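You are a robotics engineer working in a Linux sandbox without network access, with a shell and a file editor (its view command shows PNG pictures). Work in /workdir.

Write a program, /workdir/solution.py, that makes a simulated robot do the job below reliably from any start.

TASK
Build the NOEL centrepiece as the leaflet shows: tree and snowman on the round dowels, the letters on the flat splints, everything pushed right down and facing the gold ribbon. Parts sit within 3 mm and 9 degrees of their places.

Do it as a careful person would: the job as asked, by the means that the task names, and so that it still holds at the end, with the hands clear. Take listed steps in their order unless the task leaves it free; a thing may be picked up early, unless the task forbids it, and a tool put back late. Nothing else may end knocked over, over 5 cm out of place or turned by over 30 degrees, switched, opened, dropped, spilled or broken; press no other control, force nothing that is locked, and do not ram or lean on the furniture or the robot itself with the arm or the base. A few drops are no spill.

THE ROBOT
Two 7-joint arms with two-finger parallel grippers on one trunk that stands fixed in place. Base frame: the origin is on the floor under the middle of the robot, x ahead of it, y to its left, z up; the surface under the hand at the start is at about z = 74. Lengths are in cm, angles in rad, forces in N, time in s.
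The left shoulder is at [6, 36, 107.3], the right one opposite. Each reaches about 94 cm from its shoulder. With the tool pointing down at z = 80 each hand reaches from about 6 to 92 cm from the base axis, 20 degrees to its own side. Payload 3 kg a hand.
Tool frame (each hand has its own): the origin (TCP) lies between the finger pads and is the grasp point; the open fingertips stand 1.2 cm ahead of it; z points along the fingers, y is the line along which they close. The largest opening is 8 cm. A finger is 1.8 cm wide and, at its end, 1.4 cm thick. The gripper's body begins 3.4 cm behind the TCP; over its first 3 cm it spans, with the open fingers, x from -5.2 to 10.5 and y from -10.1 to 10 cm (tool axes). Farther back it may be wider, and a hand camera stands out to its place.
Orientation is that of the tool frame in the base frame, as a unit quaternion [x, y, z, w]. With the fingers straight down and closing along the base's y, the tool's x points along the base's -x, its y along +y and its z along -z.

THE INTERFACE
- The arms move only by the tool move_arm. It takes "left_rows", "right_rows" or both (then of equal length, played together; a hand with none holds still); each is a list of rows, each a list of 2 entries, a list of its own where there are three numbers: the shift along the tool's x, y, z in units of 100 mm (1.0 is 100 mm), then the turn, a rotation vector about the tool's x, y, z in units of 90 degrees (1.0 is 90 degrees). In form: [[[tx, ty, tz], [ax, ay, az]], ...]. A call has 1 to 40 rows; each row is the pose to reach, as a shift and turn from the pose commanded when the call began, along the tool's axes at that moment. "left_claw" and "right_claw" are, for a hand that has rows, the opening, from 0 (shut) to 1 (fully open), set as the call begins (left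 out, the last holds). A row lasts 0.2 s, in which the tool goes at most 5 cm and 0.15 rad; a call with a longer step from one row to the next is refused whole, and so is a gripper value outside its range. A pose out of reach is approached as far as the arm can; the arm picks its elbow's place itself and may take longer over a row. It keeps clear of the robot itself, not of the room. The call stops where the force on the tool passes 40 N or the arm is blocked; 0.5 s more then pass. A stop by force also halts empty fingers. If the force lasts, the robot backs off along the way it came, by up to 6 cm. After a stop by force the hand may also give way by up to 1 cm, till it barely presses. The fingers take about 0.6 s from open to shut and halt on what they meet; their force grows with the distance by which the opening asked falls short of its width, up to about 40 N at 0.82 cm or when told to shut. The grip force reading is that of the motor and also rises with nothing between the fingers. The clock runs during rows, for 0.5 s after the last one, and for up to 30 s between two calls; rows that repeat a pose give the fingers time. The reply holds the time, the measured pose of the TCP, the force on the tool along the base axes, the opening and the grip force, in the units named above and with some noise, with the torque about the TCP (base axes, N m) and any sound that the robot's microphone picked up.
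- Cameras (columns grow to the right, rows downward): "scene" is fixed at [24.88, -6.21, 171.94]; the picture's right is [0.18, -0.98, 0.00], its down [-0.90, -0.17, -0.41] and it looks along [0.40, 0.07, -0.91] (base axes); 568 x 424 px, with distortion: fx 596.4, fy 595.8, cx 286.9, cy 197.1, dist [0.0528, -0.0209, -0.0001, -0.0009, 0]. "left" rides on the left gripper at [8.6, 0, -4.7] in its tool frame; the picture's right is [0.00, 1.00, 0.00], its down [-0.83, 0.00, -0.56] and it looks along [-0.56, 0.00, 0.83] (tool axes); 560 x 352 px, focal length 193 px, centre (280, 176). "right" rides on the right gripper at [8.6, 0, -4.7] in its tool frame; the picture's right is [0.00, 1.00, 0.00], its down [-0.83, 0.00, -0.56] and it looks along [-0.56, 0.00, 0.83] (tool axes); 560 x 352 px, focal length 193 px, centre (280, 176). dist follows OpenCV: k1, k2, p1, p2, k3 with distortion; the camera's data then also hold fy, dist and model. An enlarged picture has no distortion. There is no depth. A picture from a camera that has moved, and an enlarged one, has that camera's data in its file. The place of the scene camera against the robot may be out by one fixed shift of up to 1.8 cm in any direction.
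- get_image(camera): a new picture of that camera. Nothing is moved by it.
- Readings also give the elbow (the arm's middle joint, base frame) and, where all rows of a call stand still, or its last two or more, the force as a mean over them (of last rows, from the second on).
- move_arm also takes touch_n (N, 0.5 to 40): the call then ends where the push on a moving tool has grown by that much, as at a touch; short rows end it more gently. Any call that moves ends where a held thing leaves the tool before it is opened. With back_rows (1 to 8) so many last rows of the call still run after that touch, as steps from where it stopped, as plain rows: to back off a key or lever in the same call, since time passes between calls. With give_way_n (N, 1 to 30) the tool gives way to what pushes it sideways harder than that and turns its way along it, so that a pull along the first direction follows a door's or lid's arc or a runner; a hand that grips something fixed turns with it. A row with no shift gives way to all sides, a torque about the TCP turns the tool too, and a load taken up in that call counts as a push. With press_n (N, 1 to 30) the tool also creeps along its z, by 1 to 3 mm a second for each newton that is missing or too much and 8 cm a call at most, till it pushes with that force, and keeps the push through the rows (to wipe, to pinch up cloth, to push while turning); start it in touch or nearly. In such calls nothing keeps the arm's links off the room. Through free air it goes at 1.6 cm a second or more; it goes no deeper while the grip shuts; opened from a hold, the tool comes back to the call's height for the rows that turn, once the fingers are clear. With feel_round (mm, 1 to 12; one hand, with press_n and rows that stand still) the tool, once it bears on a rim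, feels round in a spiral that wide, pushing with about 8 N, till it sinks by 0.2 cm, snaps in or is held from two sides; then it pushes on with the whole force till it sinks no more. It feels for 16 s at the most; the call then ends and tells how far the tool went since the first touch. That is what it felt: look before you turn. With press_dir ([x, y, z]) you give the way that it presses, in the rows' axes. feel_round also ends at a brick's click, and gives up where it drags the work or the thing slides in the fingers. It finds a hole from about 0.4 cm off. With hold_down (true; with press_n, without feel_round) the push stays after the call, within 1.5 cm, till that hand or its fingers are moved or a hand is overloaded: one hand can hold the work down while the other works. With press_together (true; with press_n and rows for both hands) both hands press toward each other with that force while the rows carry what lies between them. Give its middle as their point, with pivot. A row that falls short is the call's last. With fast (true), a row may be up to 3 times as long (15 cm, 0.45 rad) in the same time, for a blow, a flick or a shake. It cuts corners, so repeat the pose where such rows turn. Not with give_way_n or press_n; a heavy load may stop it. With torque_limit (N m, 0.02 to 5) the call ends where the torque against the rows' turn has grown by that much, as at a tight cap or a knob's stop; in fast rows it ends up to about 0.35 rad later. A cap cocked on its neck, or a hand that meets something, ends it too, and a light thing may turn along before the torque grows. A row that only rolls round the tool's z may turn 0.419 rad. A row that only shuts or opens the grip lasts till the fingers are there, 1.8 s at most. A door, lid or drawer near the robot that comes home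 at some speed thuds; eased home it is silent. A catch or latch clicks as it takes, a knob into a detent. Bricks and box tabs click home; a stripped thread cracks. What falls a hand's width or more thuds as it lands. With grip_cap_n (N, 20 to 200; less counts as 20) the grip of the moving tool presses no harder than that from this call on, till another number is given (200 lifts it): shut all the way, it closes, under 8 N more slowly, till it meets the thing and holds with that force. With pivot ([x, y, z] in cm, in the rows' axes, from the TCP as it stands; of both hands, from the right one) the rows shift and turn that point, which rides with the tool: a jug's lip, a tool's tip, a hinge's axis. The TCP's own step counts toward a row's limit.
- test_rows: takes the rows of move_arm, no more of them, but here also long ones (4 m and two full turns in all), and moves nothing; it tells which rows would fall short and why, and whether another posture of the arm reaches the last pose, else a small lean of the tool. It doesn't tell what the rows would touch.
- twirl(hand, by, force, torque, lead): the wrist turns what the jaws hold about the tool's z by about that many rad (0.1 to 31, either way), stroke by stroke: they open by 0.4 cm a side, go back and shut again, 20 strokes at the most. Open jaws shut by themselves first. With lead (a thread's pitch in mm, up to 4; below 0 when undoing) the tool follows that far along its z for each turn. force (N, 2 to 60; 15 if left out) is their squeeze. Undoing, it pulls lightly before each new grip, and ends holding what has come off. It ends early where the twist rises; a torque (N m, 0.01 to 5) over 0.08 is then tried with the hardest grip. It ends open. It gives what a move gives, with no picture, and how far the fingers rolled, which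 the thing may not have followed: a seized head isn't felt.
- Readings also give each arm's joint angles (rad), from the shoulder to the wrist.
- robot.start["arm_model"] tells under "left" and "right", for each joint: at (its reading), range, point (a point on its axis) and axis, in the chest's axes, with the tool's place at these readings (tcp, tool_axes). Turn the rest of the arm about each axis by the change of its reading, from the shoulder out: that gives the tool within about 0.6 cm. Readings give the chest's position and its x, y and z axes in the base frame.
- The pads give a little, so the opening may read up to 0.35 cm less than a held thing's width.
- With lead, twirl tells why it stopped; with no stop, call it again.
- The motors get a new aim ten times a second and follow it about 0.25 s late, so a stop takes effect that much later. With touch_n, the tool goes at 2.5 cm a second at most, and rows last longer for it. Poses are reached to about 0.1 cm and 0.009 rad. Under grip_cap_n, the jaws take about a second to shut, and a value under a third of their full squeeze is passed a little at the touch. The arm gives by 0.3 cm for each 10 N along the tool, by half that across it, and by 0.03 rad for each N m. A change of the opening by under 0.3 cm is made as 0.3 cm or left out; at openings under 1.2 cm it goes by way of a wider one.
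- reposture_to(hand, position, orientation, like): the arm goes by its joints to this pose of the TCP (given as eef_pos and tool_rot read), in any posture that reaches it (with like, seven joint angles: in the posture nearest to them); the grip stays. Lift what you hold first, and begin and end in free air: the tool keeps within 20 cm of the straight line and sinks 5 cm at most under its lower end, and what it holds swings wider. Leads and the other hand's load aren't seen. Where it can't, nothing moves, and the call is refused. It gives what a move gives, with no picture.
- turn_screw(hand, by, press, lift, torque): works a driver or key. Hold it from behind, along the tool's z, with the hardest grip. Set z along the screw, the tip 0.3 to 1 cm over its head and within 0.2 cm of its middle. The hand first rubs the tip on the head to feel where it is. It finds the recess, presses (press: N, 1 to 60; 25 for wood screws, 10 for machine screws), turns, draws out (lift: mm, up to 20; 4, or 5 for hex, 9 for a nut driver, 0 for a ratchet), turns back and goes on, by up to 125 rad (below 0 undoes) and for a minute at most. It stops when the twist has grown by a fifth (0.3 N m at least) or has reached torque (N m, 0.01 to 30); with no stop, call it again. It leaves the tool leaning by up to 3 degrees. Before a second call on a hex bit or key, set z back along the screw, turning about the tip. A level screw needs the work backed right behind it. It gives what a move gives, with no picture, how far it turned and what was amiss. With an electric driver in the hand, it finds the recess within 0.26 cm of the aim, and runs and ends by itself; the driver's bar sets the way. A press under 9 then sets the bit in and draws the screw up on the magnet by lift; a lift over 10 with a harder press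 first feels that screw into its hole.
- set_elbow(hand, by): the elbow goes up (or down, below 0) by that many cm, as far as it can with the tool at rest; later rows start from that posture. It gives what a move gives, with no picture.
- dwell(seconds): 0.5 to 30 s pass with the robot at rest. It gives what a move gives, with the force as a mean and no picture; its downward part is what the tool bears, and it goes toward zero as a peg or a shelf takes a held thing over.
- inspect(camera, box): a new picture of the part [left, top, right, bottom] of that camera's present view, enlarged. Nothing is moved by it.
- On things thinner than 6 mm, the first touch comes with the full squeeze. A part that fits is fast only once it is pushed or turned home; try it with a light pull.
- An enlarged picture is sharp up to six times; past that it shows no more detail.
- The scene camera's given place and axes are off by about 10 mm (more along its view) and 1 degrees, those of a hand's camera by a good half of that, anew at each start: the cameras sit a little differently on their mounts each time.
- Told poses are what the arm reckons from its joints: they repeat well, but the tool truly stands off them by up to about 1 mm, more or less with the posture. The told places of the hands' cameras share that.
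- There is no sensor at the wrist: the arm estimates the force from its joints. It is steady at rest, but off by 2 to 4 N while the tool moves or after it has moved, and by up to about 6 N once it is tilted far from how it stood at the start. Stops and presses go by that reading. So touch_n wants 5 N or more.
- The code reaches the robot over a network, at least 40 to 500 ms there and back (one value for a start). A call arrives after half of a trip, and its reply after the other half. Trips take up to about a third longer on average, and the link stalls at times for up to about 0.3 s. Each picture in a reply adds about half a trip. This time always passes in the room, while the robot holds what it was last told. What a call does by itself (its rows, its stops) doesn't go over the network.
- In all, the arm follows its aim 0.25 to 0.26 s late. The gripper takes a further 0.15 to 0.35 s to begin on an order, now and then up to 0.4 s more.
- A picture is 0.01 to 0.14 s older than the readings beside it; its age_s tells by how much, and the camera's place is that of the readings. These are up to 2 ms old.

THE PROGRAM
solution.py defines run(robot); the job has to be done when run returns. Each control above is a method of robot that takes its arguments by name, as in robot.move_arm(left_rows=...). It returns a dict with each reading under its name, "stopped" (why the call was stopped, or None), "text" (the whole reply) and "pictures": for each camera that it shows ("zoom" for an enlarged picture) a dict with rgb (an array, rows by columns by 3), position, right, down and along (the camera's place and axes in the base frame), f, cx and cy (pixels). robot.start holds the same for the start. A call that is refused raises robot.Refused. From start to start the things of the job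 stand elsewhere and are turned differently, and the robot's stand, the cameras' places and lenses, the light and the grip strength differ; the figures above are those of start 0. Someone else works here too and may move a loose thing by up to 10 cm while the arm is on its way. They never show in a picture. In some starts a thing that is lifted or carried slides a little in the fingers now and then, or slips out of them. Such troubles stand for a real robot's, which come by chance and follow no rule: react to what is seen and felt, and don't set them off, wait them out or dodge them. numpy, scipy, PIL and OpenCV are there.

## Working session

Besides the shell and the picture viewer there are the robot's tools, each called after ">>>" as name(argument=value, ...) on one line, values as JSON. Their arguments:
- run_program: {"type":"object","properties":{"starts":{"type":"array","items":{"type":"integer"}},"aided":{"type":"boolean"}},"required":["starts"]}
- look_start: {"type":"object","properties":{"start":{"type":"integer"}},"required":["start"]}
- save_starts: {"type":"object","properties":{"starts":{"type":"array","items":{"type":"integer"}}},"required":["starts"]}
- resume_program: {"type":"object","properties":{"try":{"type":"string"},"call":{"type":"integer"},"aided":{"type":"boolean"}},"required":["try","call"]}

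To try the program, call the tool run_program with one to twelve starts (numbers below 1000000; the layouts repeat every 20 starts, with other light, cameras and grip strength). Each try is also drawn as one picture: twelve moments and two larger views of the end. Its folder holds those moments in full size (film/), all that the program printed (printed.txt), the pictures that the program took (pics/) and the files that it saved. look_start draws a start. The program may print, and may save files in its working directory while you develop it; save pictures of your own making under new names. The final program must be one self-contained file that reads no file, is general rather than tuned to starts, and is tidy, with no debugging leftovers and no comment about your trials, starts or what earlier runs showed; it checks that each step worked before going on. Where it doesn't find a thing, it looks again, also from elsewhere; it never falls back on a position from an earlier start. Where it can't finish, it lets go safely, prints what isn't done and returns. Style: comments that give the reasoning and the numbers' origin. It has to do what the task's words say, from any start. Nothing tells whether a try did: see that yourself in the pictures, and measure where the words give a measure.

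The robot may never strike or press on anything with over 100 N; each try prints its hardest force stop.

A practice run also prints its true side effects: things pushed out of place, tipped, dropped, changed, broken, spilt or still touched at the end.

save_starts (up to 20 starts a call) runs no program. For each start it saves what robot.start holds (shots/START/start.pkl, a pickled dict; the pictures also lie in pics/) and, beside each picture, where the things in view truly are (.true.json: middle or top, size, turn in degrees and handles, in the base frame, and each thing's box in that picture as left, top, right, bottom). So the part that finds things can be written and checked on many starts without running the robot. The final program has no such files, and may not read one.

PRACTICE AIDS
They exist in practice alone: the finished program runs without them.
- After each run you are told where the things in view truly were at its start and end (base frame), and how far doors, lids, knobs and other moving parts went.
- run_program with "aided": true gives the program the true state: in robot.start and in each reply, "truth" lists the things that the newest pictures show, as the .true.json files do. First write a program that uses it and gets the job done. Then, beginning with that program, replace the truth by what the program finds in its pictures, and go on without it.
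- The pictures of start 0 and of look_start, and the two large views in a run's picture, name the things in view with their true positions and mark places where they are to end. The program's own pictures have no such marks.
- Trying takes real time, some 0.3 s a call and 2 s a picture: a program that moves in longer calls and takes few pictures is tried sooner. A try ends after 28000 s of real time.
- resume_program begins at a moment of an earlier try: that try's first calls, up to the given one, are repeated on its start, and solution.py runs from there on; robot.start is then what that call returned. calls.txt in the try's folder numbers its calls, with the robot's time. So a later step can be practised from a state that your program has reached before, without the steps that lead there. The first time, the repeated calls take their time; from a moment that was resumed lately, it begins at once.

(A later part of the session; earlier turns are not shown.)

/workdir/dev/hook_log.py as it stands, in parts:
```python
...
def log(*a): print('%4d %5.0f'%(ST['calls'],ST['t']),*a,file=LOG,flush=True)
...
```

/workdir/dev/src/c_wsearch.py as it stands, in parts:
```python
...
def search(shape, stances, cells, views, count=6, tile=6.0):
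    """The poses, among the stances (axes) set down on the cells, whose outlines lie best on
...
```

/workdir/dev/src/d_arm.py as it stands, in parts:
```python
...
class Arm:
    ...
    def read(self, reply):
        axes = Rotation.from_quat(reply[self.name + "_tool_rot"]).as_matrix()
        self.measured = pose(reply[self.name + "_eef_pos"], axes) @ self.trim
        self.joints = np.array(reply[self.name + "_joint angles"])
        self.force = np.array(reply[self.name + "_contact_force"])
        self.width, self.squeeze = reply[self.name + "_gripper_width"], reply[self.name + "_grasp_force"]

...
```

```bash
cd /workdir/runs/054_start96; ls pics | wc -l; ls pics | grep -v json | sed -n 215,300p | tr '\n' ' '; cat pics/$(ls pics | grep json | sed -n 230p) | head -30; cat /workdir/dev/mont.py
```

```text
1348
1490_zoom.png 1493_zoom.png 1494_zoom.png 1495_zoom.png 1496_zoom.png 1499_zoom.png 1502_zoom.png 1505_zoom.png 1508_zoom.png 1511_zoom.png 1515_zoom.png 1518_zoom.png 1521_zoom.png 1522_zoom.png 1523_zoom.png 1524_zoom.png 1527_zoom.png 1528_zoom.png 1529_zoom.png 1530_zoom.png 1533_zoom.png 1534_zoom.png 1535_zoom.png 1536_zoom.png 1539_zoom.png 153_zoom.png 1540_zoom.png 1541_zoom.png 1542_zoom.png 1547_zoom.png 1550_zoom.png 1553_zoom.png 1556_zoom.png 1559_zoom.png 1562_zoom.png 1565_zoom.png 1568_zoom.png 1569_zoom.png 156_zoom.png 1570_zoom.png 1571_zoom.png 1574_zoom.png 1575_zoom.png 1576_zoom.png 1577_zoom.png 1580_zoom.png 1581_zoom.png 1582_zoom.png 1583_zoom.png 1586_zoom.png 1587_zoom.png 1588_zoom.png 1589_zoom.png 1595_zoom.png 1598_zoom.png 1601_zoom.png 1604_zoom.png 1607_zoom.png 1610_zoom.png 1613_zoom.png 1616_zoom.png 1617_zoom.png 1618_zoom.png 1619_zoom.png 1622_zoom.png 1623_zoom.png 1624_zoom.png 1625_zoom.png 1628_zoom.png 1629_zoom.png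 1630_zoom.png 1631_zoom.png 1634_zoom.png 1635_zoom.png 1636_zoom.png 1637_zoom.png 1640_zoom.png 1643_zoom.png 1646_zoom.png 1651_zoom.png 1654_zoom.png 1657_zoom.png 1660_zoom.png 1663_zoom.png 1664_zoom.png 1665_zoom.png {"position": [67.1, -14.01, 102.73], "right": [-0.1369, -0.9906, 0.0039], "down": [-0.8193, 0.1154, 0.5618], "along": [-0.5569, 0.0737, -0.8273], "f": 386.8, "cx": 0.0, "cy": 0.0, "age_s": 0.022}import sys
from PIL import Image, ImageDraw
def mont(files,out,cols=2,scale=1.0,rot=False,label=True):
    ims=[Image.open(f).convert('RGB') for f in files]
    W=max(i.width for i in ims); H=max(i.height for i in ims)
    W=int(W*scale);H=int(H*scale)
    rows=(len(ims)+cols-1)//cols
    m=Image.new('RGB',(W*cols,H*rows))
    for k,i in enumerate(ims):
        if rot: i=i.rotate(180)
        i=i.resize((int(i.width*scale),int(i.height*scale)),Image.LANCZOS)
        if label: ImageDraw.Draw(i).text((3,3),files[k].split('/')[-1][:-4],fill=(255,255,0))
        m.paste(i,((k%cols)*W,(k//cols)*H))
    m.save(out)
if __name__=='__main__':
    a=sys.argv[1:]; cols=2; scale=1.0; rot=False; out='/tmp/m.png'
    while a[0].startswith('-'):
        o=a.pop(0)
        if o=='-c': cols=int(a.pop(0))
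        if o=='-s': scale=float(a.pop(0))
        if o=='-r': rot=True
        if o=='-o': out=a.pop(0)
    mont(a,out,cols,scale,rot)
```

```bash
cd /workdir/runs/054_start96; ls pics | grep left.png | sort -n | tr '\n' ' '; echo; grep -n "get_image" calls.txt | head -30; ls ov | grep -i exam | tr '\n' ' '
```

```text
000_left.png 003_left.png 121_left.png 177_left.png 233_left.png 293_left.png 352_left.png 411_left.png 462_left.png 760_left.png 813_left.png 867_left.png 919_left.png 
3:3 4.2 s get_image
4:4 4.3 s get_image
106:106 128.8 s get_image
157:157 177.7 s get_image
208:208 227.5 s get_image
264:264 284.7 s get_image
320:320 342.2 s get_image
376:376 400.1 s get_image
425:425 449.2 s get_image
490:490 522.7 s get_image
587:587 642.6 s get_image
660:660 731.5 s get_image
713:713 786.2 s get_image
764:764 837.1 s get_image
817:817 893.4 s get_image
868:868 946.6 s get_image
922:922 1006.3 s get_image
984:984 1077.8 s get_image
1033:1033 1140.5 s get_image
1090:1090 1194.3 s get_image
1152:1152 1259.8 s get_image
1198:1198 1319.8 s get_image
009_exam_tree_dowel.jpg 009_exam_tree_dowel.pkl 018_exam_snowman_dowel.jpg 018_exam_snowman_dowel.pkl 027_exam_largest_tier.jpg 027_exam_largest_tier.pkl 036_exam_large_tier.jpg 036_exam_large_tier.pkl 045_exam_small_tier.jpg 045_exam_small_tier.pkl 054_exam_smallest_tier.jpg 054_exam_smallest_tier.pkl 064_exam_star.jpg 064_exam_star.pkl 076_exam_body.jpg 076_exam_body.pkl 086_exam_head.jpg 086_exam_head.pkl 096_exam_hat.jpg 096_exam_hat.pkl 105_exam_O_splint.jpg 105_exam_O_splint.pkl 114_exam_N_splint.jpg 114_exam_N_splint.pkl 123_exam_E_splint.jpg 123_exam_E_splint.pkl 132_exam_L_splint.jpg 132_exam_L_splint.pkl 142_exam_N.jpg 142_exam_N.pkl 158_exam_L.jpg 158_exam_L.pkl 168_exam_O.jpg 168_exam_O.pkl 184_exam_E.jpg 184_exam_E.pkl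 185_exam_largest_tier.jpg 185_exam_largest_tier.pkl 186_exam_large_tier.jpg 186_exam_large_tier.pkl 187_exam_small_tier.jpg 187_exam_small_tier.pkl 188_exam_smallest_tier.jpg 188_exam_smallest_tier.pkl 189_exam_star.jpg 189_exam_star.pkl 190_exam_body.jpg 190_exam_body.pkl 192_exam_body.jpg 192_exam_body.pkl 194_exam_body.jpg 194_exam_body.pkl 196_exam_body.jpg 196_exam_body.pkl 198_exam_body.jpg 198_exam_body.pkl 200_exam_body.jpg 200_exam_body.pkl 202_exam_body.jpg 202_exam_body.pkl 204_exam_body.jpg 204_exam_body.pkl 206_exam_body.jpg 206_exam_body.pkl 208_exam_body.jpg 208_exam_body.pkl 210_exam_body.jpg 210_exam_body.pkl 212_exam_body.jpg 212_exam_body.pkl 214_exam_body.jpg 214_exam_body.pkl 216_exam_body.jpg 216_exam_body.pkl 
```

```bash
cd /workdir/runs/054_start96; python3 /workdir/dev/mont.py -c 2 pics/760_left.png pics/813_left.png pics/867_left.png pics/919_left.png film/06_710s.png film/07_924s.png
```

```text
(no output)
```

View /tmp/m.png

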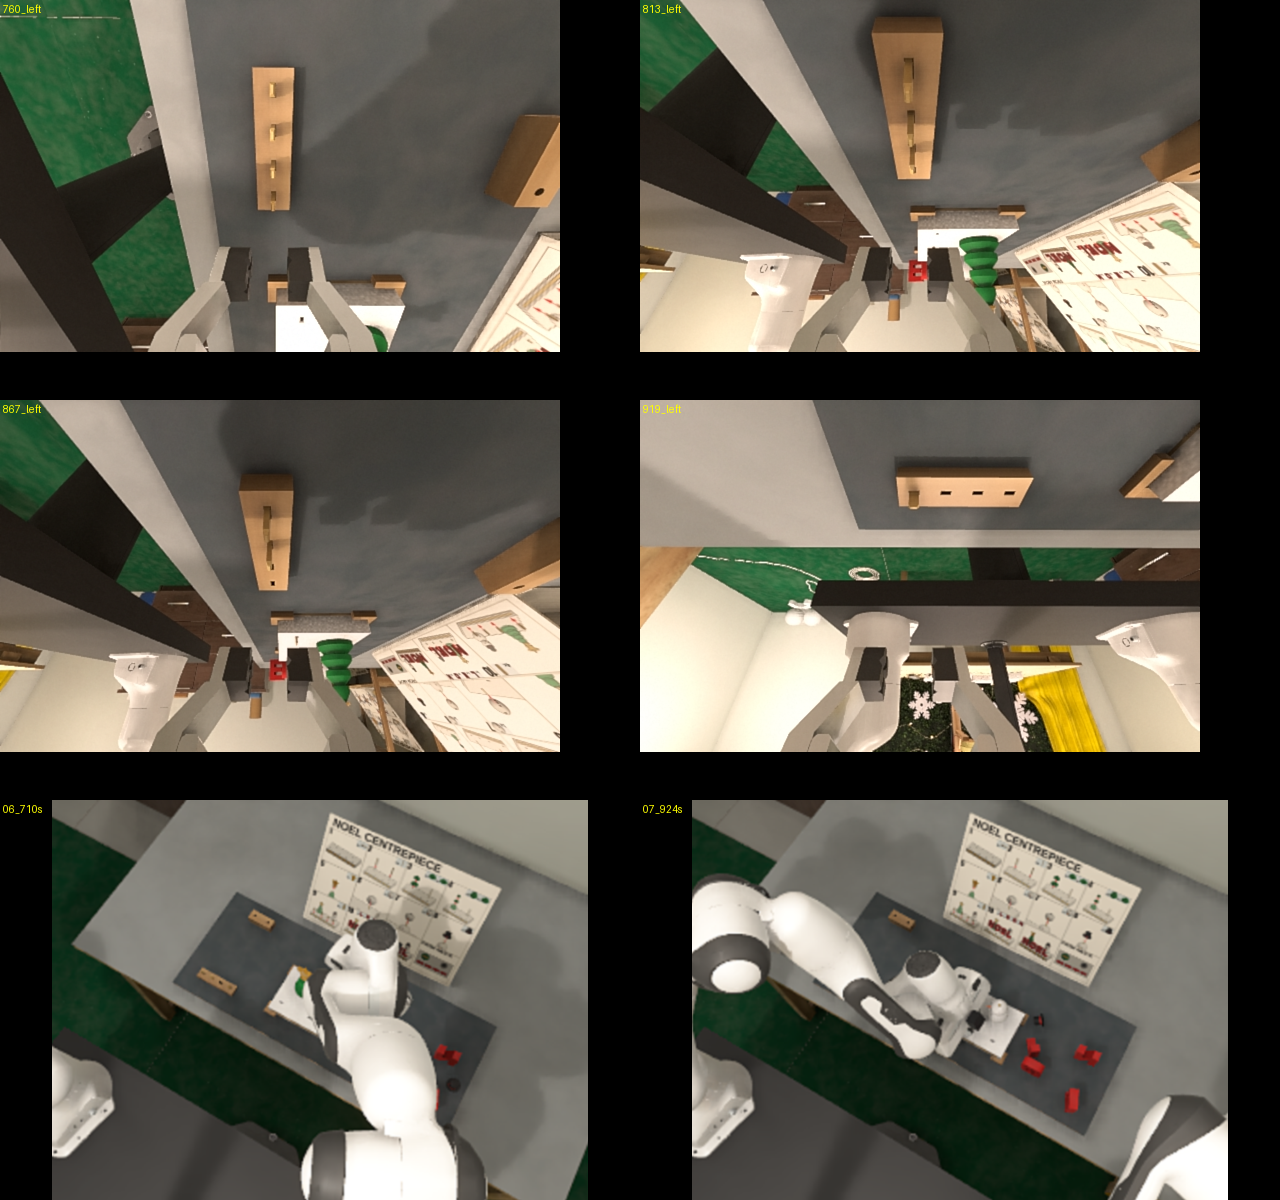

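```bash
cd /workdir/runs/054_start96; python3 /workdir/dev/mont.py -c 6 -s 0.45 $(ls pics/*.png | sed 's/pics\///' | sort -n | awk -F_ '$1>=740 && $1<=920 {print "pics/"$0}') ; ls pics/*.png | sed 's/pics\///' | sort -n | awk -F_ '$1>=740 && $1<=920' | wc -l
```

```text
50
```

View /tmp/m.png

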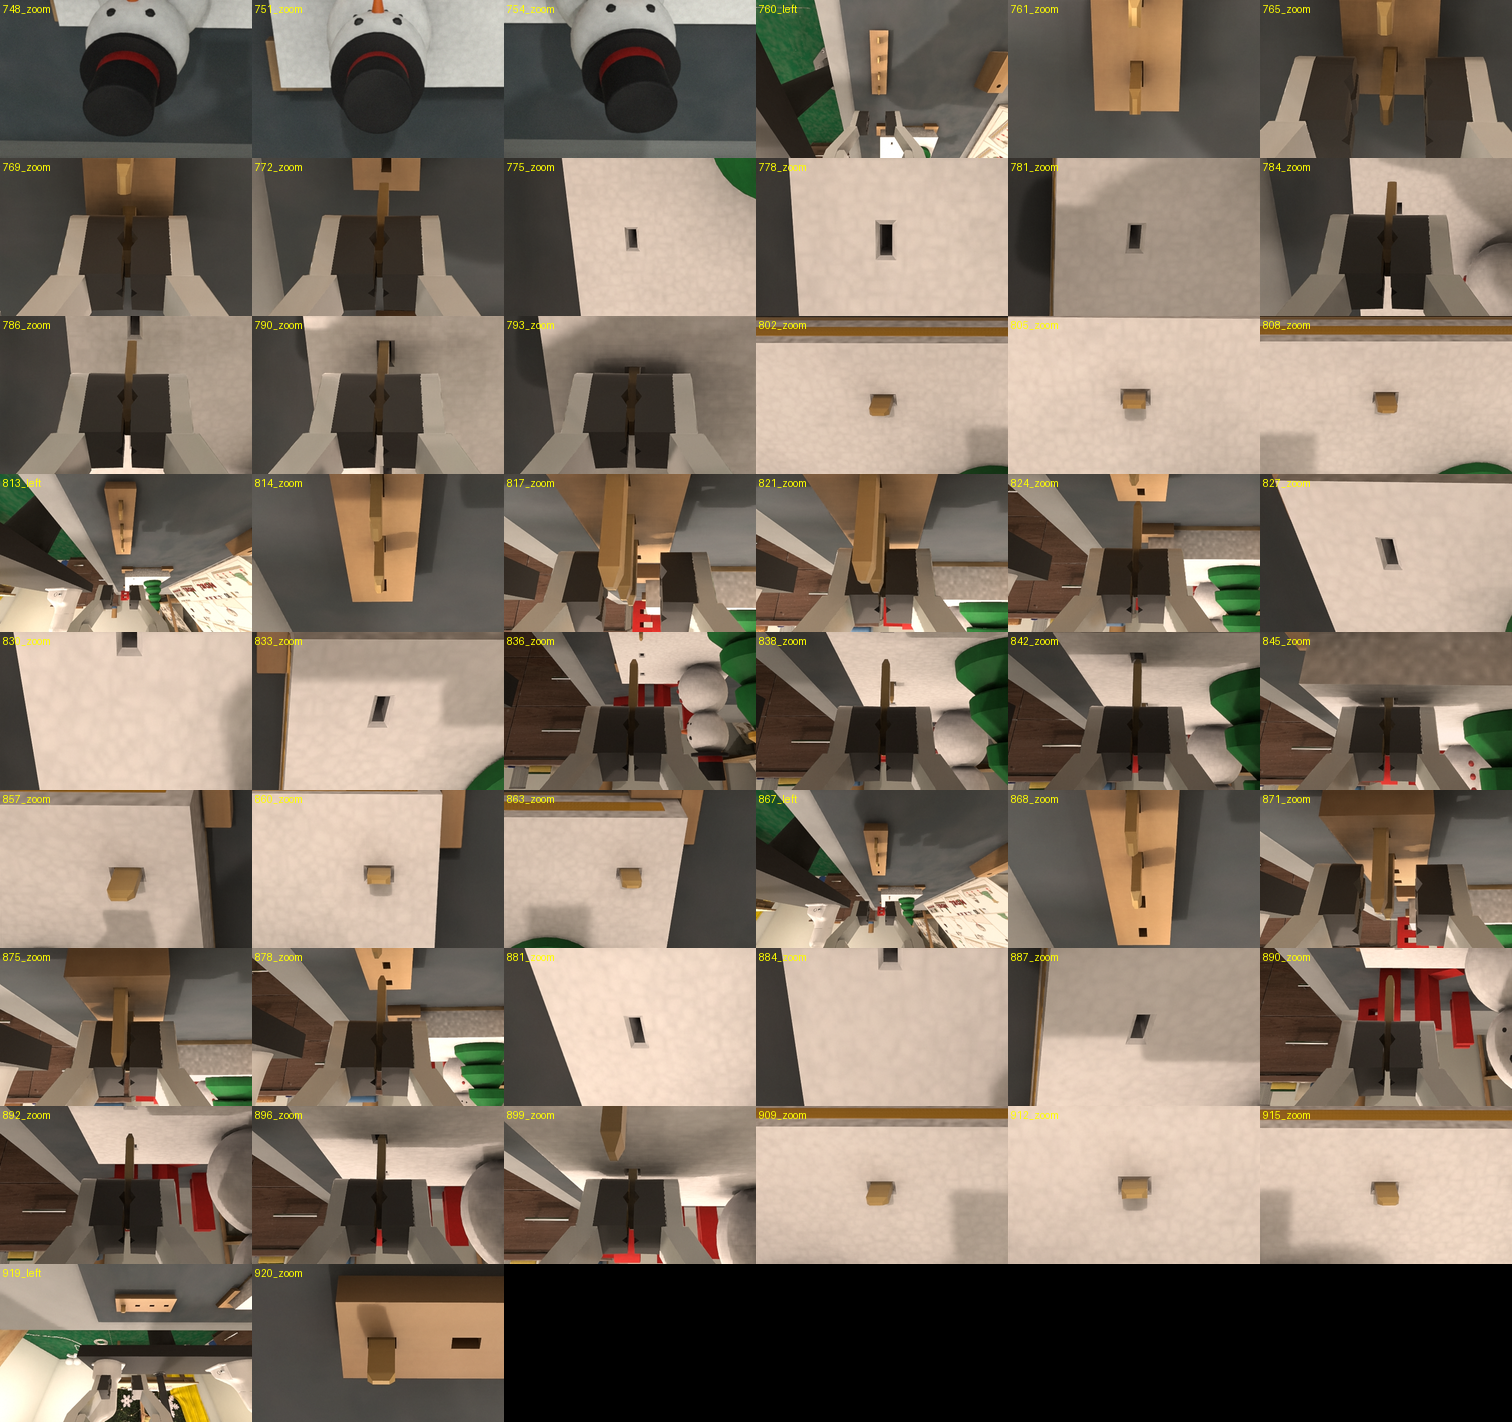

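```bash
cd /workdir/runs/054_start96; python3 /workdir/dev/mont.py -c 3 pics/{824,836,838,842,845,878,890,892,899}_zoom.png; sed -n 775,815p calls.txt | cut -c1-100 | tr '\n' ';'
```

```text
775 848.2 s inspect;776 848.4 s test_rows;777 850.7 s move_arm;778 850.8 s inspect;779 850.9 s test_rows;780 852.3 s move_arm;781 852.4 s inspect;782 852.5 s test_rows;783 853.9 s move_arm;784 853.9 s inspect;785 854.1 s test_rows;786 855.5 s move_arm;787 855.6 s inspect;788 858.2 s move_arm;789 858.3 s inspect;790 859.3 s move_arm;791 860.3 s move_arm;792 862.9 s move_arm;793 862.9 s inspect;794 864.5 s move_arm;795 867.2 s move_arm;796 867.3 s inspect;797 869.1 s move_arm;798 870.2 s dwell;799 871.2 s dwell;800 872.8 s move_arm;801 872.9 s test_rows;802 877.5 s move_arm;803 878.7 s move_arm;804 880.3 s move_arm;805 880.4 s test_rows;806 884.3 s move_arm;807 884.4 s inspect;808 884.5 s test_rows;809 886.1 s move_arm;810 886.2 s inspect;811 886.3 s test_rows;812 887.7 s move_arm;813 887.8 s inspect;814 888.2 s test_rows;815 888.4 s test_rows;
```

View /tmp/m.png

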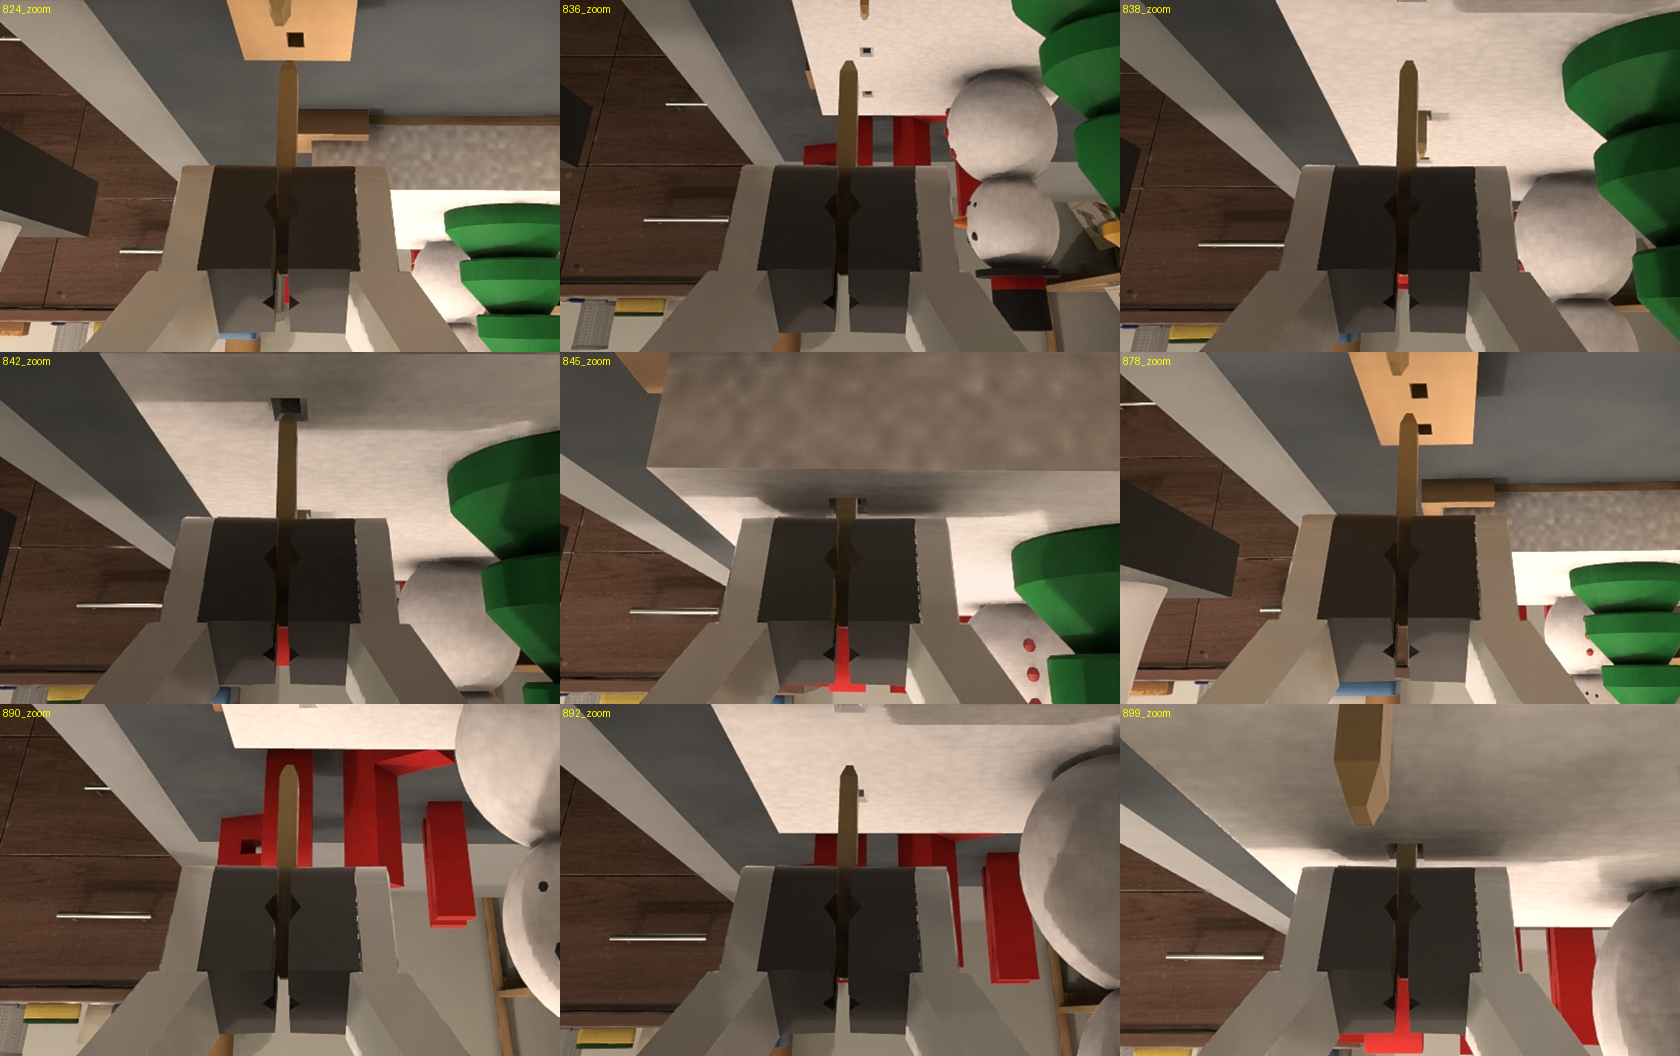

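```bash
cd /workdir/runs; cat > /workdir/dev/stat_jolt.py <<'E'
import glob,re,sys
for d in sorted(glob.glob('/workdir/runs/0[45][0-9]_start*')):
    if int(d.split('/')[-1][:3])<46: continue
    try: L=open(d+'/log.txt').read().split('\n')
    except: continue
    cur=None; stops=[]; ex={}; F=[]
    for l in L:
        m=re.search(r'== BUILD (\d+)',l)
        if m: cur=int(m.group(1))
        if 'STOP' in l and cur is not None and cur>=10 and 'changed' in l: stops.append((cur,re.findall(r'\[[-\d., ]+\]',l)[0][1:-1].split(',')[2].strip()))
        m=re.search(r"examine the (body|head|star) .*yaw ([-\d.]+)",l)
        if m: ex.setdefault(m.group(1),[]).append(float(m.group(2)))
    print(d.split('/')[-1],{k:v[-2:] for k,v in ex.items()},stops)
E
python3 /workdir/dev/stat_jolt.py | cut -c1-230
```

```text
046_start41 {'star': [-179.4, -179.2], 'body': [2.3, 0.2], 'head': [0.3, 0.0]} [(11, '80.35'), (11, '80.36')]
046_start42 {'star': [-179.8, 178.1], 'body': [1.8, 0.0], 'head': [-0.4, -0.1]} []
046_start43 {'star': [-179.5, -179.0], 'body': [1.3, -0.3], 'head': [0.1, -0.0]} []
046_start44 {'star': [179.9], 'body': [0.7], 'head': [-0.5]} []
046_start45 {'star': [-179.5, -178.3], 'body': [-2.0, 0.2], 'head': [0.2, 4.8]} []
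046_start46 {'star': [179.8], 'body': [-1.1], 'head': [0.4]} []
046_start47 {'star': [0.0, -0.6], 'body': [0.1, -0.0], 'head': [0.6, 0.1]} []
046_start48 {'star': [-0.2, 0.0], 'body': [-0.2, 0.0], 'head': [0.3, 0.1]} []
047_start42 {} []
047_start43 {} []
047_start44 {} []
047_start45 {} []
048_start49 {'star': [0.6, -0.9], 'body': [0.7, -0.1], 'head': [-1.0, 0.2]} [(12, '76.44'), (12, '76.19')]
048_start50 {'star': [0.2, 0.6], 'body': [0.1, 0.2], 'head': [0.2, -0.0]} []
048_start51 {'star': [-179.6], 'body': [-0.5], 'head': [0.1]} [(12, '80.27')]
048_start52 {'star': [179.8, -179.7], 'body': [4.9, 4.6], 'head': [-1.0, -1.0]} []
048_start53 {'star': [-179.6, 177.9], 'body': [0.1, 0.1], 'head': [0.1, 0.1]} []
048_start54 {'star': [-0.2, -1.6], 'body': [-1.1, -0.1], 'head': [0.1, 0.0]} [(12, '76.28')]
048_start55 {'star': [180.0, -178.1], 'body': [-1.0, 0.0], 'head': [0.4, 3.4]} []
048_start56 {'star': [-179.8, -174.0], 'body': [7.3, 7.1], 'head': [13.8, -0.2]} [(11, '80.76'), (11, '80.72'), (11, '80.75'), (11, '80.7'), (11, '80.7'), (11, '80.58'), (11, '80.61'), (11, '80.54'), (11, '80.61'), (11, '80.53'), 
049_start57 {'star': [-0.1], 'body': [-14.2, -1.6], 'head': [-11.9, -0.0]} [(16, '76.93')]
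049_start58 {'star': [-179.9, -179.1], 'body': [-0.0, 7.5], 'head': [0.0, 0.1]} []
049_start59 {'star': [-179.9, -179.7], 'body': [0.7, -0.1], 'head': [-0.1, -0.0]} []
049_start60 {'star': [0.6, 0.9], 'body': [-3.5, -3.4], 'head': [0.0, -1.9]} []
049_start61 {'star': [-178.9, 178.5], 'body': [0.2, 0.2], 'head': [0.2, 0.1]} []
049_start62 {'star': [-0.5, -0.9], 'body': [0.8, -0.2], 'head': [-0.5, -6.3]} []
049_start63 {'star': [-179.9, 179.5], 'body': [-0.5, -0.4], 'head': [-0.1, -0.2]} []
049_start64 {'star': [0.6, -1.2], 'body': [-0.0, -0.5], 'head': [1.2, -25.0]} [(17, '77.41')]
050_start65 {'star': [-179.9], 'body': [-0.7], 'head': [0.1]} []
050_start66 {'star': [179.9], 'body': [1.3], 'head': [-0.1]} []
050_start67 {'star': [179.8], 'body': [2.1], 'head': [0.0]} []
050_start68 {'star': [0.3], 'body': [1.4], 'head': [-9.0, 0.5]} []
050_start69 {'star': [-180.0]} []
050_start70 {'star': [-179.9], 'body': [0.9], 'head': [-12.2, 0.7]} []
050_start71 {'star': [-179.2], 'body': [-0.2], 'head': [-1.2]} [(11, '77.54')]
050_start72 {'star': [-179.8], 'body': [-0.3], 'head': [-0.9]} [(13, '76.45'), (13, '76.22')]
051_start73 {'star': [179.7], 'body': [14.4]} []
051_start74 {'star': [-179.9], 'body': [-1.2], 'head': [125.0]} []
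051_start75 {'star': [180.0], 'body': [-165.3]} []
051_start76 {'star': [179.9, -179.7], 'body': [0.7, -0.2], 'head': [-0.6, -0.0]} []
051_start77 {'star': [0.5, 0.4], 'body': [0.6, 0.1], 'head': [-0.7, -0.0]} []
051_start78 {'star': [-179.8, -179.4], 'body': [0.5, -0.3], 'head': [-0.3, -0.1]} []
051_start79 {'star': [-179.9, -179.7], 'body': [-0.3, -0.1], 'head': [1.0, 0.1]} [(12, '76.2')]
051_start80 {'star': [-179.7, -177.5], 'body': [0.2, -0.4], 'head': [-1.0, -0.1]} []
052_start81 {'star': [0.8, 1.3], 'body': [-0.4, -0.2], 'head': [-0.2, -0.1]} []
052_start82 {'star': [-179.9, 180.0], 'body': [2.7, 3.3], 'head': [-0.4, 1.4]} []
052_start83 {'star': [179.4, -179.9], 'body': [-0.2, -0.4], 'head': [-0.2, -0.1]} []
052_start84 {'star': [0.1], 'body': [8.5, 1.9], 'head': [1.8]} []
052_start85 {'star': [-179.6, 179.6], 'body': [-1.7, -2.4], 'head': [0.1, -0.8]} []
052_start86 {'star': [-179.5, 178.9], 'body': [0.1, -0.2], 'head': [0.1, 4.6]} [(15, '83.72'), (15, '83.63')]
052_start87 {'star': [-179.8, 176.4], 'body': [-0.2, 1.6], 'head': [1.0, 1.8]} []
052_start88 {'star': [-0.4, -1.0], 'body': [-0.1, -0.3], 'head': [-0.1, -0.1]} []
053_start84 {'star': [-0.4], 'body': [-0.1], 'head': [-0.1]} [(15, '83.69'), (15, '83.66')]
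054_start89 {'star': [-180.0, -179.9], 'body': [0.8, 0.3], 'head': [-0.2, 0.0]} []
054_start90 {'star': [-0.1, -0.6], 'body': [-0.2, -0.3], 'head': [-1.3, -0.0]} []
054_start91 {'star': [-180.0, 177.8], 'body': [0.2, -0.2], 'head': [0.1, -0.2]} []
054_start92 {'star': [-179.7, -179.7], 'body': [0.4, 0.0], 'head': [-1.2, -0.0]} []
054_start93 {'star': [-0.2, -1.1], 'body': [0.1, -0.2], 'head': [0.2, 0.1]} []
054_start94 {'star': [-179.5, 178.5], 'body': [-2.7, 0.3], 'head': [10.4, 10.4]} []
054_start95 {'star': [0.0, -0.7], 'body': [-0.7, -0.0], 'head': [-0.3, -2.4]} []
054_start96 {'star': [-0.4, 0.2], 'body': [-88.9, -88.9], 'head': [0.8]} [(11, '80.29')]
```

```bash
cd /workdir/dev; for s in 94 95; do a=$(grep "== BUILD 9" ../runs/054_start$s/log.txt | head -1 | awk '{print $1}'); grep -v "   test" ../runs/054_start$s/log.txt | awk -v a=$a '$1>=a && $1<=a+75' | cut -c1-220; echo; done; grep -n "HAT" -A4 src/b_yparts.py | head -30
```

```text
 677   985   examine the head (array([0.03, 0.04, 0.06]), 'yaw 1.1 tilt 0.1') [90] sc 0.88 seen 67
 677   985 == BUILD 9 the hat
 678   985 PICK the hat right cost 1.03 w 2.2 open 3.6 at [0.  0.  1.4] from [ 57.  -40.6  75.9] yaw 77 to [ 48.3 -12.1  85.7] yaw 60 lean [10. -6.] rise 0.00 q [0.56 0.06 0.01 2.42 0.01 0.66 1.96]
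 682   995    refit the hat True [91] sc 0.87 seen 24 d [0.   0.05 0.07] r [ 0.3 -0.3 -1.2] n1
 685  1000    refit the hat True [92] sc 0.93 seen 27 d [0.01 0.02 0.03] r [ 0.2  0.2 -1.4] n1
 688  1006    close 0.00 True 1.97 16.3
 689  1006    hand w 1.97 N 16.3 rel [-0.08 -0.05 -0.09] [ 0.3  0.8 -0.8] [93] sc 0.54 seen 23 n 48 z 76.55 F [ 0.1 -0.2 -2.6]
 692  1010    hand w 1.97 N 16.3 rel [-0.4   0.06  0.12] [ 0.2 -3.1 -0.7] [94] sc 0.74 seen 24 n 48 z 79.53 F [ 1.5  1.4 -1.7]
 701  1020    sight [0.06 0.03 0.03] [95] sc 0.93 seen 7 d [ 0.    0.02 -0.01] r [ 0.1 -0.1  0. ] n1
 704  1023    hand w 1.97 N 16.1 rel [-0.38  0.07  0.11] [-0.1 -2.7 -1.1] [96] sc 0.81 seen 24 n 1 z 92.33 F [ 1.1  0.4 -1.8]
 706  1026    hand w 1.97 N 16.7 rel [-0.4   0.07  0.12] [-0.  -3.  -1.2] [97] sc 0.80 seen 24 n 1 z 89.49 F [ 2.2 -0.3 -3. ]
 710  1032    hand w 1.97 N 16.5 rel [-0.34  0.09  0.08] [  0.3 -12.   -1.6] [98] sc 0.68 seen 23 n 50 z 87.85 F [-1.1  1.3  1.2]
 710  1032    sink 0.55 True foot [0.08 0.15 0.15]
 713  1036    hand w 1.97 N 16.2 rel [-0.04  0.1  -0.12] [-0.3 -7.5 -1.5] [99] sc 0.66 seen 24 n 50 z 87.74 F [-0.9 -1.   8. ]
 713  1036    sink 0.8000000000000007 True foot [-0.19 -0.21  0.56]
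 713  1036    let go w 1.97 16.2 F [-0.9 -1.   8. ] foot [-0.19 -0.21  0.46]
 728  1057   examine the hat  [100] sc 0.06 seen 72
 728  1057   MISHAP examine it is not on its seat
 728  1057   MISHAP step it is not on its seat

 839  1138   examine the head (array([0.12, 0.05, 0.13]), 'yaw -0.3 tilt 0.2') [100] sc 0.88 seen 68
 839  1138 == BUILD 9 the hat
 840  1138 PICK the hat right cost 1.16 w 2.2 open 3.6 at [0.  0.  1.4] from [ 64.6 -36.2  75.5] yaw 0 to [ 48.4 -12.1  85.6] yaw 60 lean [10. -6.] rise 0.00 q [ 0.28  0.07  0.29  2.42 -0.03  0.66  2.  ]
 844  1145    refit the hat True [101] sc 0.90 seen 27 d [0.04 0.07 0.07] r [-0.1 -0.5 -0.2] n1
 847  1150    refit the hat True [102] sc 0.91 seen 27 d [ 0.04 -0.01  0.04] r [-0.   0.2 -0.3] n1
 850  1156    close 0.00 True 1.4 15.6
 851  1156    hand w 1.4 N 15.6 rel [0.02 0.01 0.05] [-0.5 -5.6  0.4] [103] sc 0.92 seen 18 n 1 z 76.23 F [-0.7  1.4  3.6]
 854  1160    hand w 1.4 N 15.5 rel [0.04 0.01 0.04] [-0.5 -5.2  0.7] [104] sc 0.92 seen 19 n 1 z 79.22 F [-1.7  1.7  1.2]
 863  1169    sight [0.09 0.1  0.14] [105] sc 0.91 seen 6 d [-0.06  0.01  0.03] r [ 0.3  0.1 -0. ] n1
 866  1171    hand w 1.38 N 17.3 rel [0.06 0.   0.02] [-0.8 -4.9  0.7] [106] sc 0.94 seen 19 n 1 z 92.11 F [-1.6  0.9  1.7]
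 868  1173    hand w 1.38 N 17.1 rel [0.04 0.   0.04] [-0.8 -5.2  0.7] [107] sc 0.94 seen 19 n 1 z 89.46 F [-0.8 -0.5  0.9]
 872  1179    hand w 1.38 N 17.0 rel [ 0.04 -0.    0.04] [-0.9 -5.2  0.8] [108] sc 0.93 seen 19 n 3 z 87.97 F [-0.3  0.4  7.5]
 872  1179    sink 0.55 True foot [ 0.12 -0.01  0.27]
 875  1182    hand w 1.38 N 17.3 rel [ 0.04 -0.05  0.07] [-1.1 -5.   0.9] [109] sc 0.83 seen 19 n 3 z 87.86 F [ 0.   0.6 17. ]
 875  1182    sink 0.8000000000000007 True foot [0.23 0.1  0.62]
 875  1182    let go w 1.38 17.3 F [ 0.   0.6 17. ] foot [0.23 0.1  0.52]
 890  1200   examine the hat  [110] sc 0.12 seen 66
 890  1200   MISHAP examine it is not on its seat
 890  1200   MISHAP step it is not on its seat

56:HAT = Shape([("black", lathe([(1.7, 0), (1.7, 0.24)])), ("red", lathe([(1.11, 0.24), (1.11, 0.73)])),
57-             ("black", lathe([(1.11, 0.73), (1.11, 2.1)]))], bands=[("red", 1.11, 0.25, 0.73)])
58-# The N's slot is under its left leg, the others' in their middles.
59-LETTER_N = letter_shape([bar(-0.75, 0.75, 0, 6.2), bar(2.85, 4.35, 0, 6.2),
60-                         [(-0.75, 6.2), (0.75, 6.2), (4.35, 0), (2.85, 0)]])
```

```bash
cd /workdir/dev; cat > stat_sink.py <<'E'
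import glob,re,sys
import numpy as np
S={}
for d in sorted(glob.glob('/workdir/runs/0[45][0-9]_start*')):
    if int(d.split('/')[-1][:3])<int(sys.argv[1]): continue
    try: L=open(d+'/log.txt').read().split('\n')
    except: continue
    cur=None
    for k,l in enumerate(L):
        m=re.search(r'PICK the (.*?) (left|right)',l)
        if m: cur=m.group(1)
        m=re.search(r'sink ([\d.]+) (True|False) foot \[(.*)\]',l)
        if m and m.group(1)!='0.55':
            h=re.search(r'hand w ([\d.]+) N ([\d.]+) rel \[(.*?)\] \[(.*?)\].* sc ([\d.]+).* F \[(.*)\]',L[k-1])
            key='splint' if 'splint' in cur else cur
            S.setdefault(key,[]).append((float(m.group(3).split()[2]),m.group(2)[0],d.split('/')[-1][:3]+'_'+d.split('start')[-1],h and h.group(1),h and h.group(6).split()[2]))
for k,v in S.items():
    z=np.array([e[0] for e in v]); print(k,len(v),'median %.2f'%np.median(z),'pct 5/95',np.percentile(z,[5,95]).round(2)); print('    ',[e for e in sorted(v) if e[0]>0.2])
E
python3 stat_sink.py 48
```

```text
tree's dowel 48 median 0.07 pct 5/95 [-0.    0.19]
     [(0.21, 'T', '048_50', '0.54', '1.1'), (0.53, 'T', '051_78', '0.53', '-1.7')]
snowman's dowel 47 median 0.08 pct 5/95 [0.01 0.21]
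     [(0.21, 'T', '050_68', '0.53', '2.4'), (0.21, 'T', '050_72', '0.55', '0.9'), (0.23, 'T', '049_59', '0.56', '-0.6')]
star 48 median 0.08 pct 5/95 [0.03 0.12]
     []
hat 46 median 0.06 pct 5/95 [-0.03  0.6 ]
     [(0.38, 'T', '054_93', '1.29', '7.9'), (0.42, 'T', '054_91', '1.33', '9.3'), (0.43, 'T', '048_52', '1.4', '7.9'), (0.47, 'T', '054_94', '1.22', '6.4'), (0.56, 'T', '054_94', '1.97', '8.'), (0.62, 'T', '054_95', '1.38', '17.'), (0.63, 'T', '054_95', '1.4', '16.'), (0.65, 'F', '054_92', '1.43', '10.3')]
splint 178 median 0.03 pct 5/95 [-0.06  0.27]
     [(0.23, 'T', '048_56', '0.72', '0.6'), (0.25, 'T', '054_91', '0.2', '0.9'), (0.27, 'T', '048_51', '0.25', '13.2'), (0.3, 'T', '054_91', '0.2', '0.8'), (0.34, 'T', '048_56', '0.25', '13.5'), (0.66, 'F', '048_56', '0.25', '6.3'), (0.82, 'F', '048_56', '0.25', '5.2'), (0.87, 'F', '048_56', '0.23', '6.'), (0.96, 'F', '048_56', '0.23', '6.5'), (1.02, 'F', '048_56', '0.23', '6.7'), (1.14, 'F', '048_56', '0.23', '7.'), (1.16, 'F', '048_56', '0.23', '5.5')]
N 40 median 0.08 pct 5/95 [0.02 0.18]
     []
L 39 median 0.14 pct 5/95 [0.02 0.55]
     [(0.21, 'T', '052_83', '1.51', '3.'), (0.25, 'T', '052_82', '1.49', '0.8'), (0.26, 'T', '054_94', '1.5', '-1.2'), (0.33, 'T', '050_65', '1.46', '3.7'), (0.35, 'T', '051_80', '1.48', '0.7'), (0.36, 'T', '054_96', '1.48', '0.'), (0.37, 'T', '049_60', '1.48', '0.5'), (0.54, 'T', '051_77', '1.48', '0.1'), (0.55, 'T', '049_57', '1.47', '2.4'), (0.58, 'T', '049_63', '1.29', '12.2'), (0.65, 'T', '053_84', '1.33', '2.3')]
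O 40 median 0.12 pct 5/95 [0.02 0.18]
     [(0.27, 'T', '048_55', '2.0', '1.6'), (0.44, 'F', '048_55', '2.0', '4.3')]
E 39 median 0.10 pct 5/95 [0.02 0.2 ]
     [(0.21, 'T', '048_52', '1.87', '3.9'), (0.38, 'T', '048_56', '1.9', '2.3')]
```

```bash
cd /workdir/dev; cat > stat_hat.py <<'E'
import glob,re,sys
import numpy as np
name=sys.argv[2]
for d in sorted(glob.glob('/workdir/runs/0[4-9][0-9]_start*')):
    if int(d.split('/')[-1][:3])<int(sys.argv[1]): continue
    try: L=open(d+'/log.txt').read().split('\n')
    except: continue
    cur=None; out=''
    for k,l in enumerate(L):
        m=re.search(r'PICK the (.*?) (left|right) .* at \[(.*?)\].*lean \[(.*?)\]',l)
        if m:
            cur=m.group(1)
            if cur==name: out+='\n%s z %s lean %2.0f'%(d.split('/')[-1][:3]+'_'+d.split('start')[-1],m.group(3).split()[2],np.hypot(*map(float,m.group(4).split())))
        if cur!=name: continue
        m=re.search(r'sink ([\d.]+) (True|False) foot \[(.*)\]',l)
        if m:
            h=re.search(r'hand w ([\d.]+) N ([\d.]+) rel \[(.*?)\] \[(.*?)\].* sc ([\d.]+).* F \[(.*)\]',L[k-1])
            if h: out+=' | %s w%s r%s F%s ft %s'%(m.group(2)[0],h.group(1),h.group(4).split()[1],h.group(6).split()[2],' '.join(m.group(3).split()))
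        if 'STOP' in l: out+=' S'
        if 'MISHAP step' in l: out+=' MISHAP'
    print(out,end='')
E
python3 stat_hat.py 48 hat | cut -c1-200
```

```text
048_49 z 1.7 lean 12 | T w1.37 r0.3 F2.8 ft 0.09 0.04 0.18 | T w2.2 r0.6 F-0.3 ft 0.05 0.01 0.08
048_50 z 1.4 lean  0 | T w1.35 r-0.5 F2.9 ft 0.03 0.05 0.17 | T w2.16 r-0.4 F3.4 ft 0.02 -0.03 0.1
048_51 z 1.4 lean  0 | T w1.34 r-1.1 F3.7 ft 0.05 -0.01 0.12 | T w2.16 r-0.4 F0. ft -0.04 -0.11 0.05
048_52 z 1.4 lean  0 | T w1.4 r-0.9 F3.6 ft 0.05 0.1 0.13 | T w1.4 r-0.3 F7.9 ft 0.17 0.02 0.43
048_53 z 1.4 lean  0 | T w1.41 r-0.6 F2.3 ft 0.05 0.05 0.16 | T w2.22 r-0.6 F0.1 ft 0.04 0. 0.03
048_54 z 1.4 lean 12 | T w1.33 r0.8 F3.3 ft 0.07 -0.03 0.21 | T w2.17 r-10.4 F2.6 ft 0.15 0.26 0.08
048_55 z 1.4 lean 12 | T w1.36 r-3.5 F6. ft 0.07 0. 0.19 | T w2.17 r-3.4 F-0.2 ft 0.01 0.03 0.09
048_56 z 1.7 lean  0 | T w1.35 r-1.5 F2.6 ft 0.13 0.02 0.22 | T w2.2 r-1. F2.1 ft -0. -0.04 -0.04
049_57 z 1.4 lean  0 | T w1.38 r-0.2 F4.1 ft 0.03 0.07 0.16 | T w2.21 r-0.6 F2.2 ft 0.02 0.09 -0.02
049_58 z 1.4 lean  0 | T w1.35 r-0.2 F3.2 ft -0.03 0.12 0.14 | T w2.16 r-0.3 F0.8 ft -0.03 0.08 0.05
049_59 z 1.4 lean 12 | T w1.44 r-0. F3.5 ft 0.07 -0.07 0.15 | T w2.2 r-0.3 F1.5 ft 0.08 -0.08 0.05
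049_60 z 1.4 lean  0 | T w1.34 r-1.5 F3.2 ft -0.02 0.05 0.18 | T w2.2 r-1.2 F2. ft 0.03 -0.04 0.08
049_61 z 1.4 lean  0 | T w1.4 r-0.5 F5.6 ft 0.08 -0.04 0.12 | T w2.17 r0.2 F2. ft 0.01 0.1 -0.03
049_62 z 1.4 lean 12 | T w1.94 r4.8 F1.7 ft -0.06 0. 0.15 S | T w2.16 r5.4 F-0.8 ft -0.12 0. 0.05
049_63 z 1.7 lean 12 | T w1.37 r-0.3 F5.6 ft 0.05 -0.07 0.18 | T w2.18 r-2.6 F3.3 ft 0.01 0.04 -0.02
049_64 z 1.4 lean  0 | T w1.4 r-0.8 F3.8 ft 0.02 -0.02 0.16 | T w2.2 r-0.2 F2.2 ft -0.02 -0.05 0.03
050_65 z 1.7 lean 24 | T w1.37 r-0.3 F4.3 ft 0.02 -0.06 0.13 | T w2.18 r0.9 F-1. ft 0.09 -0.04 0.06
050_66 z 1.4 lean  0 | T w1.39 r0.2 F2. ft -0.03 -0.06 0.17 | T w2.18 r0.8 F0.9 ft -0.04 -0.07 0.1
050_67 z 1.7 lean  0 | T w1.33 r0.5 F3.8 ft 0.07 -0.02 0.16 | T w2.18 r0.6 F0.1 ft -0.03 0.05 0.
050_68 z 1.4 lean 12 MISHAP
050_68 z -0.3 lean 15 S S
050_68 z 1.4 lean 12 S | T w1.4 r0.9 F4.1 ft 0.04 0.06 0.2 | T w2.21 r0.8 F1.7 ft 0.06 -0. 0.1
050_70 z 1.4 lean  0 S MISHAP
050_70 z 1.7 lean  0 | T w1.36 r-0.8 F5.6 ft 0.16 0.04 0.15 | T w2.18 r-0.1 F4.1 ft 0.04 -0. 0.02
050_72 z 1.4 lean  0 S MISHAP
050_72 z 1.4 lean  0 S MISHAP
050_72 z 1.4 lean  0 | T w1.33 r-0.9 F2.8 ft 0.08 0.04 0.16 | T w2.16 r-0.6 F0.5 ft 0.08 -0.02 -0.03
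051_76 z 1.7 lean  0 S | T w1.35 r-1. F5.4 ft 0.06 0.05 0.14 | T w2.16 r-1.1 F2.7 ft 0.01 0.02 0.15
051_77 z 1.4 lean  0 | T w1.37 r-1.1 F2.8 ft 0.01 -0.02 0.17 | T w2.18 r-0.9 F1.4 ft 0.04 -0.1 0.13
051_78 z 1.4 lean  0 MISHAP
051_78 z 1.4 lean 12 | T w1.29 r-1. F4. ft 0.06 0.04 0.19 | T w2.2 r-0.1 F-0.3 ft -0.01 -0.02 0.08
051_79 z 1.4 lean 12 | T w1.38 r-0.3 F4.6 ft 0.07 -0.12 0.13 | T w2.2 r-0.7 F-0.4 ft -0.03 -0.04 -0.
051_80 z 1.4 lean  0 | T w1.36 r-0.6 F5.1 ft 0.06 0.06 0.14 | T w2.2 r-0.8 F1.5 ft 0.02 0.01 0.06
052_81 z 1.4 lean  0 | T w1.36 r-0.1 F3.9 ft 0.02 -0.01 0.16 | T w2.18 r0.6 F1.8 ft 0.04 0.06 0.01
052_82 z 1.4 lean 12 S | F w2.01 r9.8 F1.3 ft 0.29 0.08 -0.07 | T w2.17 r11.1 F1.1 ft 0.01 0.01 -0.01 | T w2.17 r9.1 F4.5 ft -0.02 0.02 0.14
052_83 z 1.4 lean  0 | T w1.33 r-0.3 F4.1 ft 0.05 0.07 0.18 | T w2.16 r-0.4 F3.1 ft -0.01 0.11 0.06
052_84 z 1.4 lean  0 | T w1.39 r-0.6 F4.3 ft 0.03 0.02 0.18 | T w2.24 r-0.8 F-0.9 ft -0.04 -0.02 0.04
052_85 z 1.7 lean 24 | T w2.21 r-0.3 F0.4 ft 0.08 0.01 -0.03 | T w2.24 r-0.1 F2.2 ft 0.03 -0.02 0.04
052_86 z 1.4 lean  0 S | T w1.33 r0.2 F3.5 ft 0.04 -0.07 0.17 | T w2.16 r-0.6 F1.9 ft -0.03 -0.04 0.02
052_87 z 1.7 lean 12 | T w1.35 r0.4 F2.7 ft 0.05 -0.06 0.19 | T w2.18 r-0.7 F0.3 ft -0. 0.02 0.02
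052_88 z 1.7 lean 12 | T w1.35 r-0.6 F3.7 ft 0.01 0.01 0.17 | T w2.21 r-2.2 F0.3 ft -0.01 -0.05 -0.06
054_89 z 1.4 lean  0 | T w1.36 r-1.1 F1.2 ft -0.01 0.05 0.18 | T w2.15 r-0.7 F-0.5 ft -0.03 -0.01 0.06
054_90 z 1.4 lean  0 | T w1.38 r-0.9 F4.2 ft 0.04 0.05 0.19 | T w2.18 r-0.4 F1.9 ft 0.01 -0.01 -0.02
054_91 z 1.4 lean  0 | T w1.33 r-0.5 F4.5 ft -0.03 0.08 0.19 | T w1.33 r-0.1 F9.3 ft 0.05 0.06 0.42
054_92 z 1.4 lean  0 | T w1.43 r-1.3 F5.1 ft -0.05 0.05 0.28 | F w1.43 r-0.8 F10.3 ft 0.18 0.08 0.65 | T w1.41 r-0.8 F1. ft 0.04 0.02 0.16 | T w2.24 r-0.9 F-1.2 ft 0.08 0.03 -0.03
054_93 z 1.4 lean  0 | T w1.29 r0.3 F4.2 ft 0.01 0.08 0.17 | T w1.29 r0.2 F7.9 ft 0.08 0.09 0.38
054_94 z 1.4 lean 12 | T w1.97 r-12. F1.2 ft 0.08 0.15 0.15 | T w1.97 r-7.5 F8. ft -0.19 -0.21 0.56 MISHAP
054_94 z -0.2 lean 31 MISHAP S S
054_94 z -0.2 lean 14
054_94 z 1.4 lean  0 | T w1.22 r0.4 F1.4 ft 0.06 0.06 0.19 | T w1.22 r0.3 F6.4 ft 0.11 0.12 0.47
054_95 z 1.4 lean 12 | T w1.38 r-5.2 F7.5 ft 0.12 -0.01 0.27 | T w1.38 r-5. F17. ft 0.23 0.1 0.62 MISHAP
054_95 z -0.4 lean 15 S MISHAP
054_95 z -0.4 lean 15 S MISHAP
054_95 z -0.3 lean  0
054_95 z 1.4 lean  0 | T w1.4 r-1. F8.9 ft 0.06 -0.04 0.29 | T w1.4 r-1.3 F16. ft 0.13 0.15 0.63
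054_96 z 1.7 lean  0 | T w1.37 r-0.4 F5. ft 0.04 0.02 0.18 | T w2.22 r-1. F3.8 ft -0.01 0.07 -0.01
```

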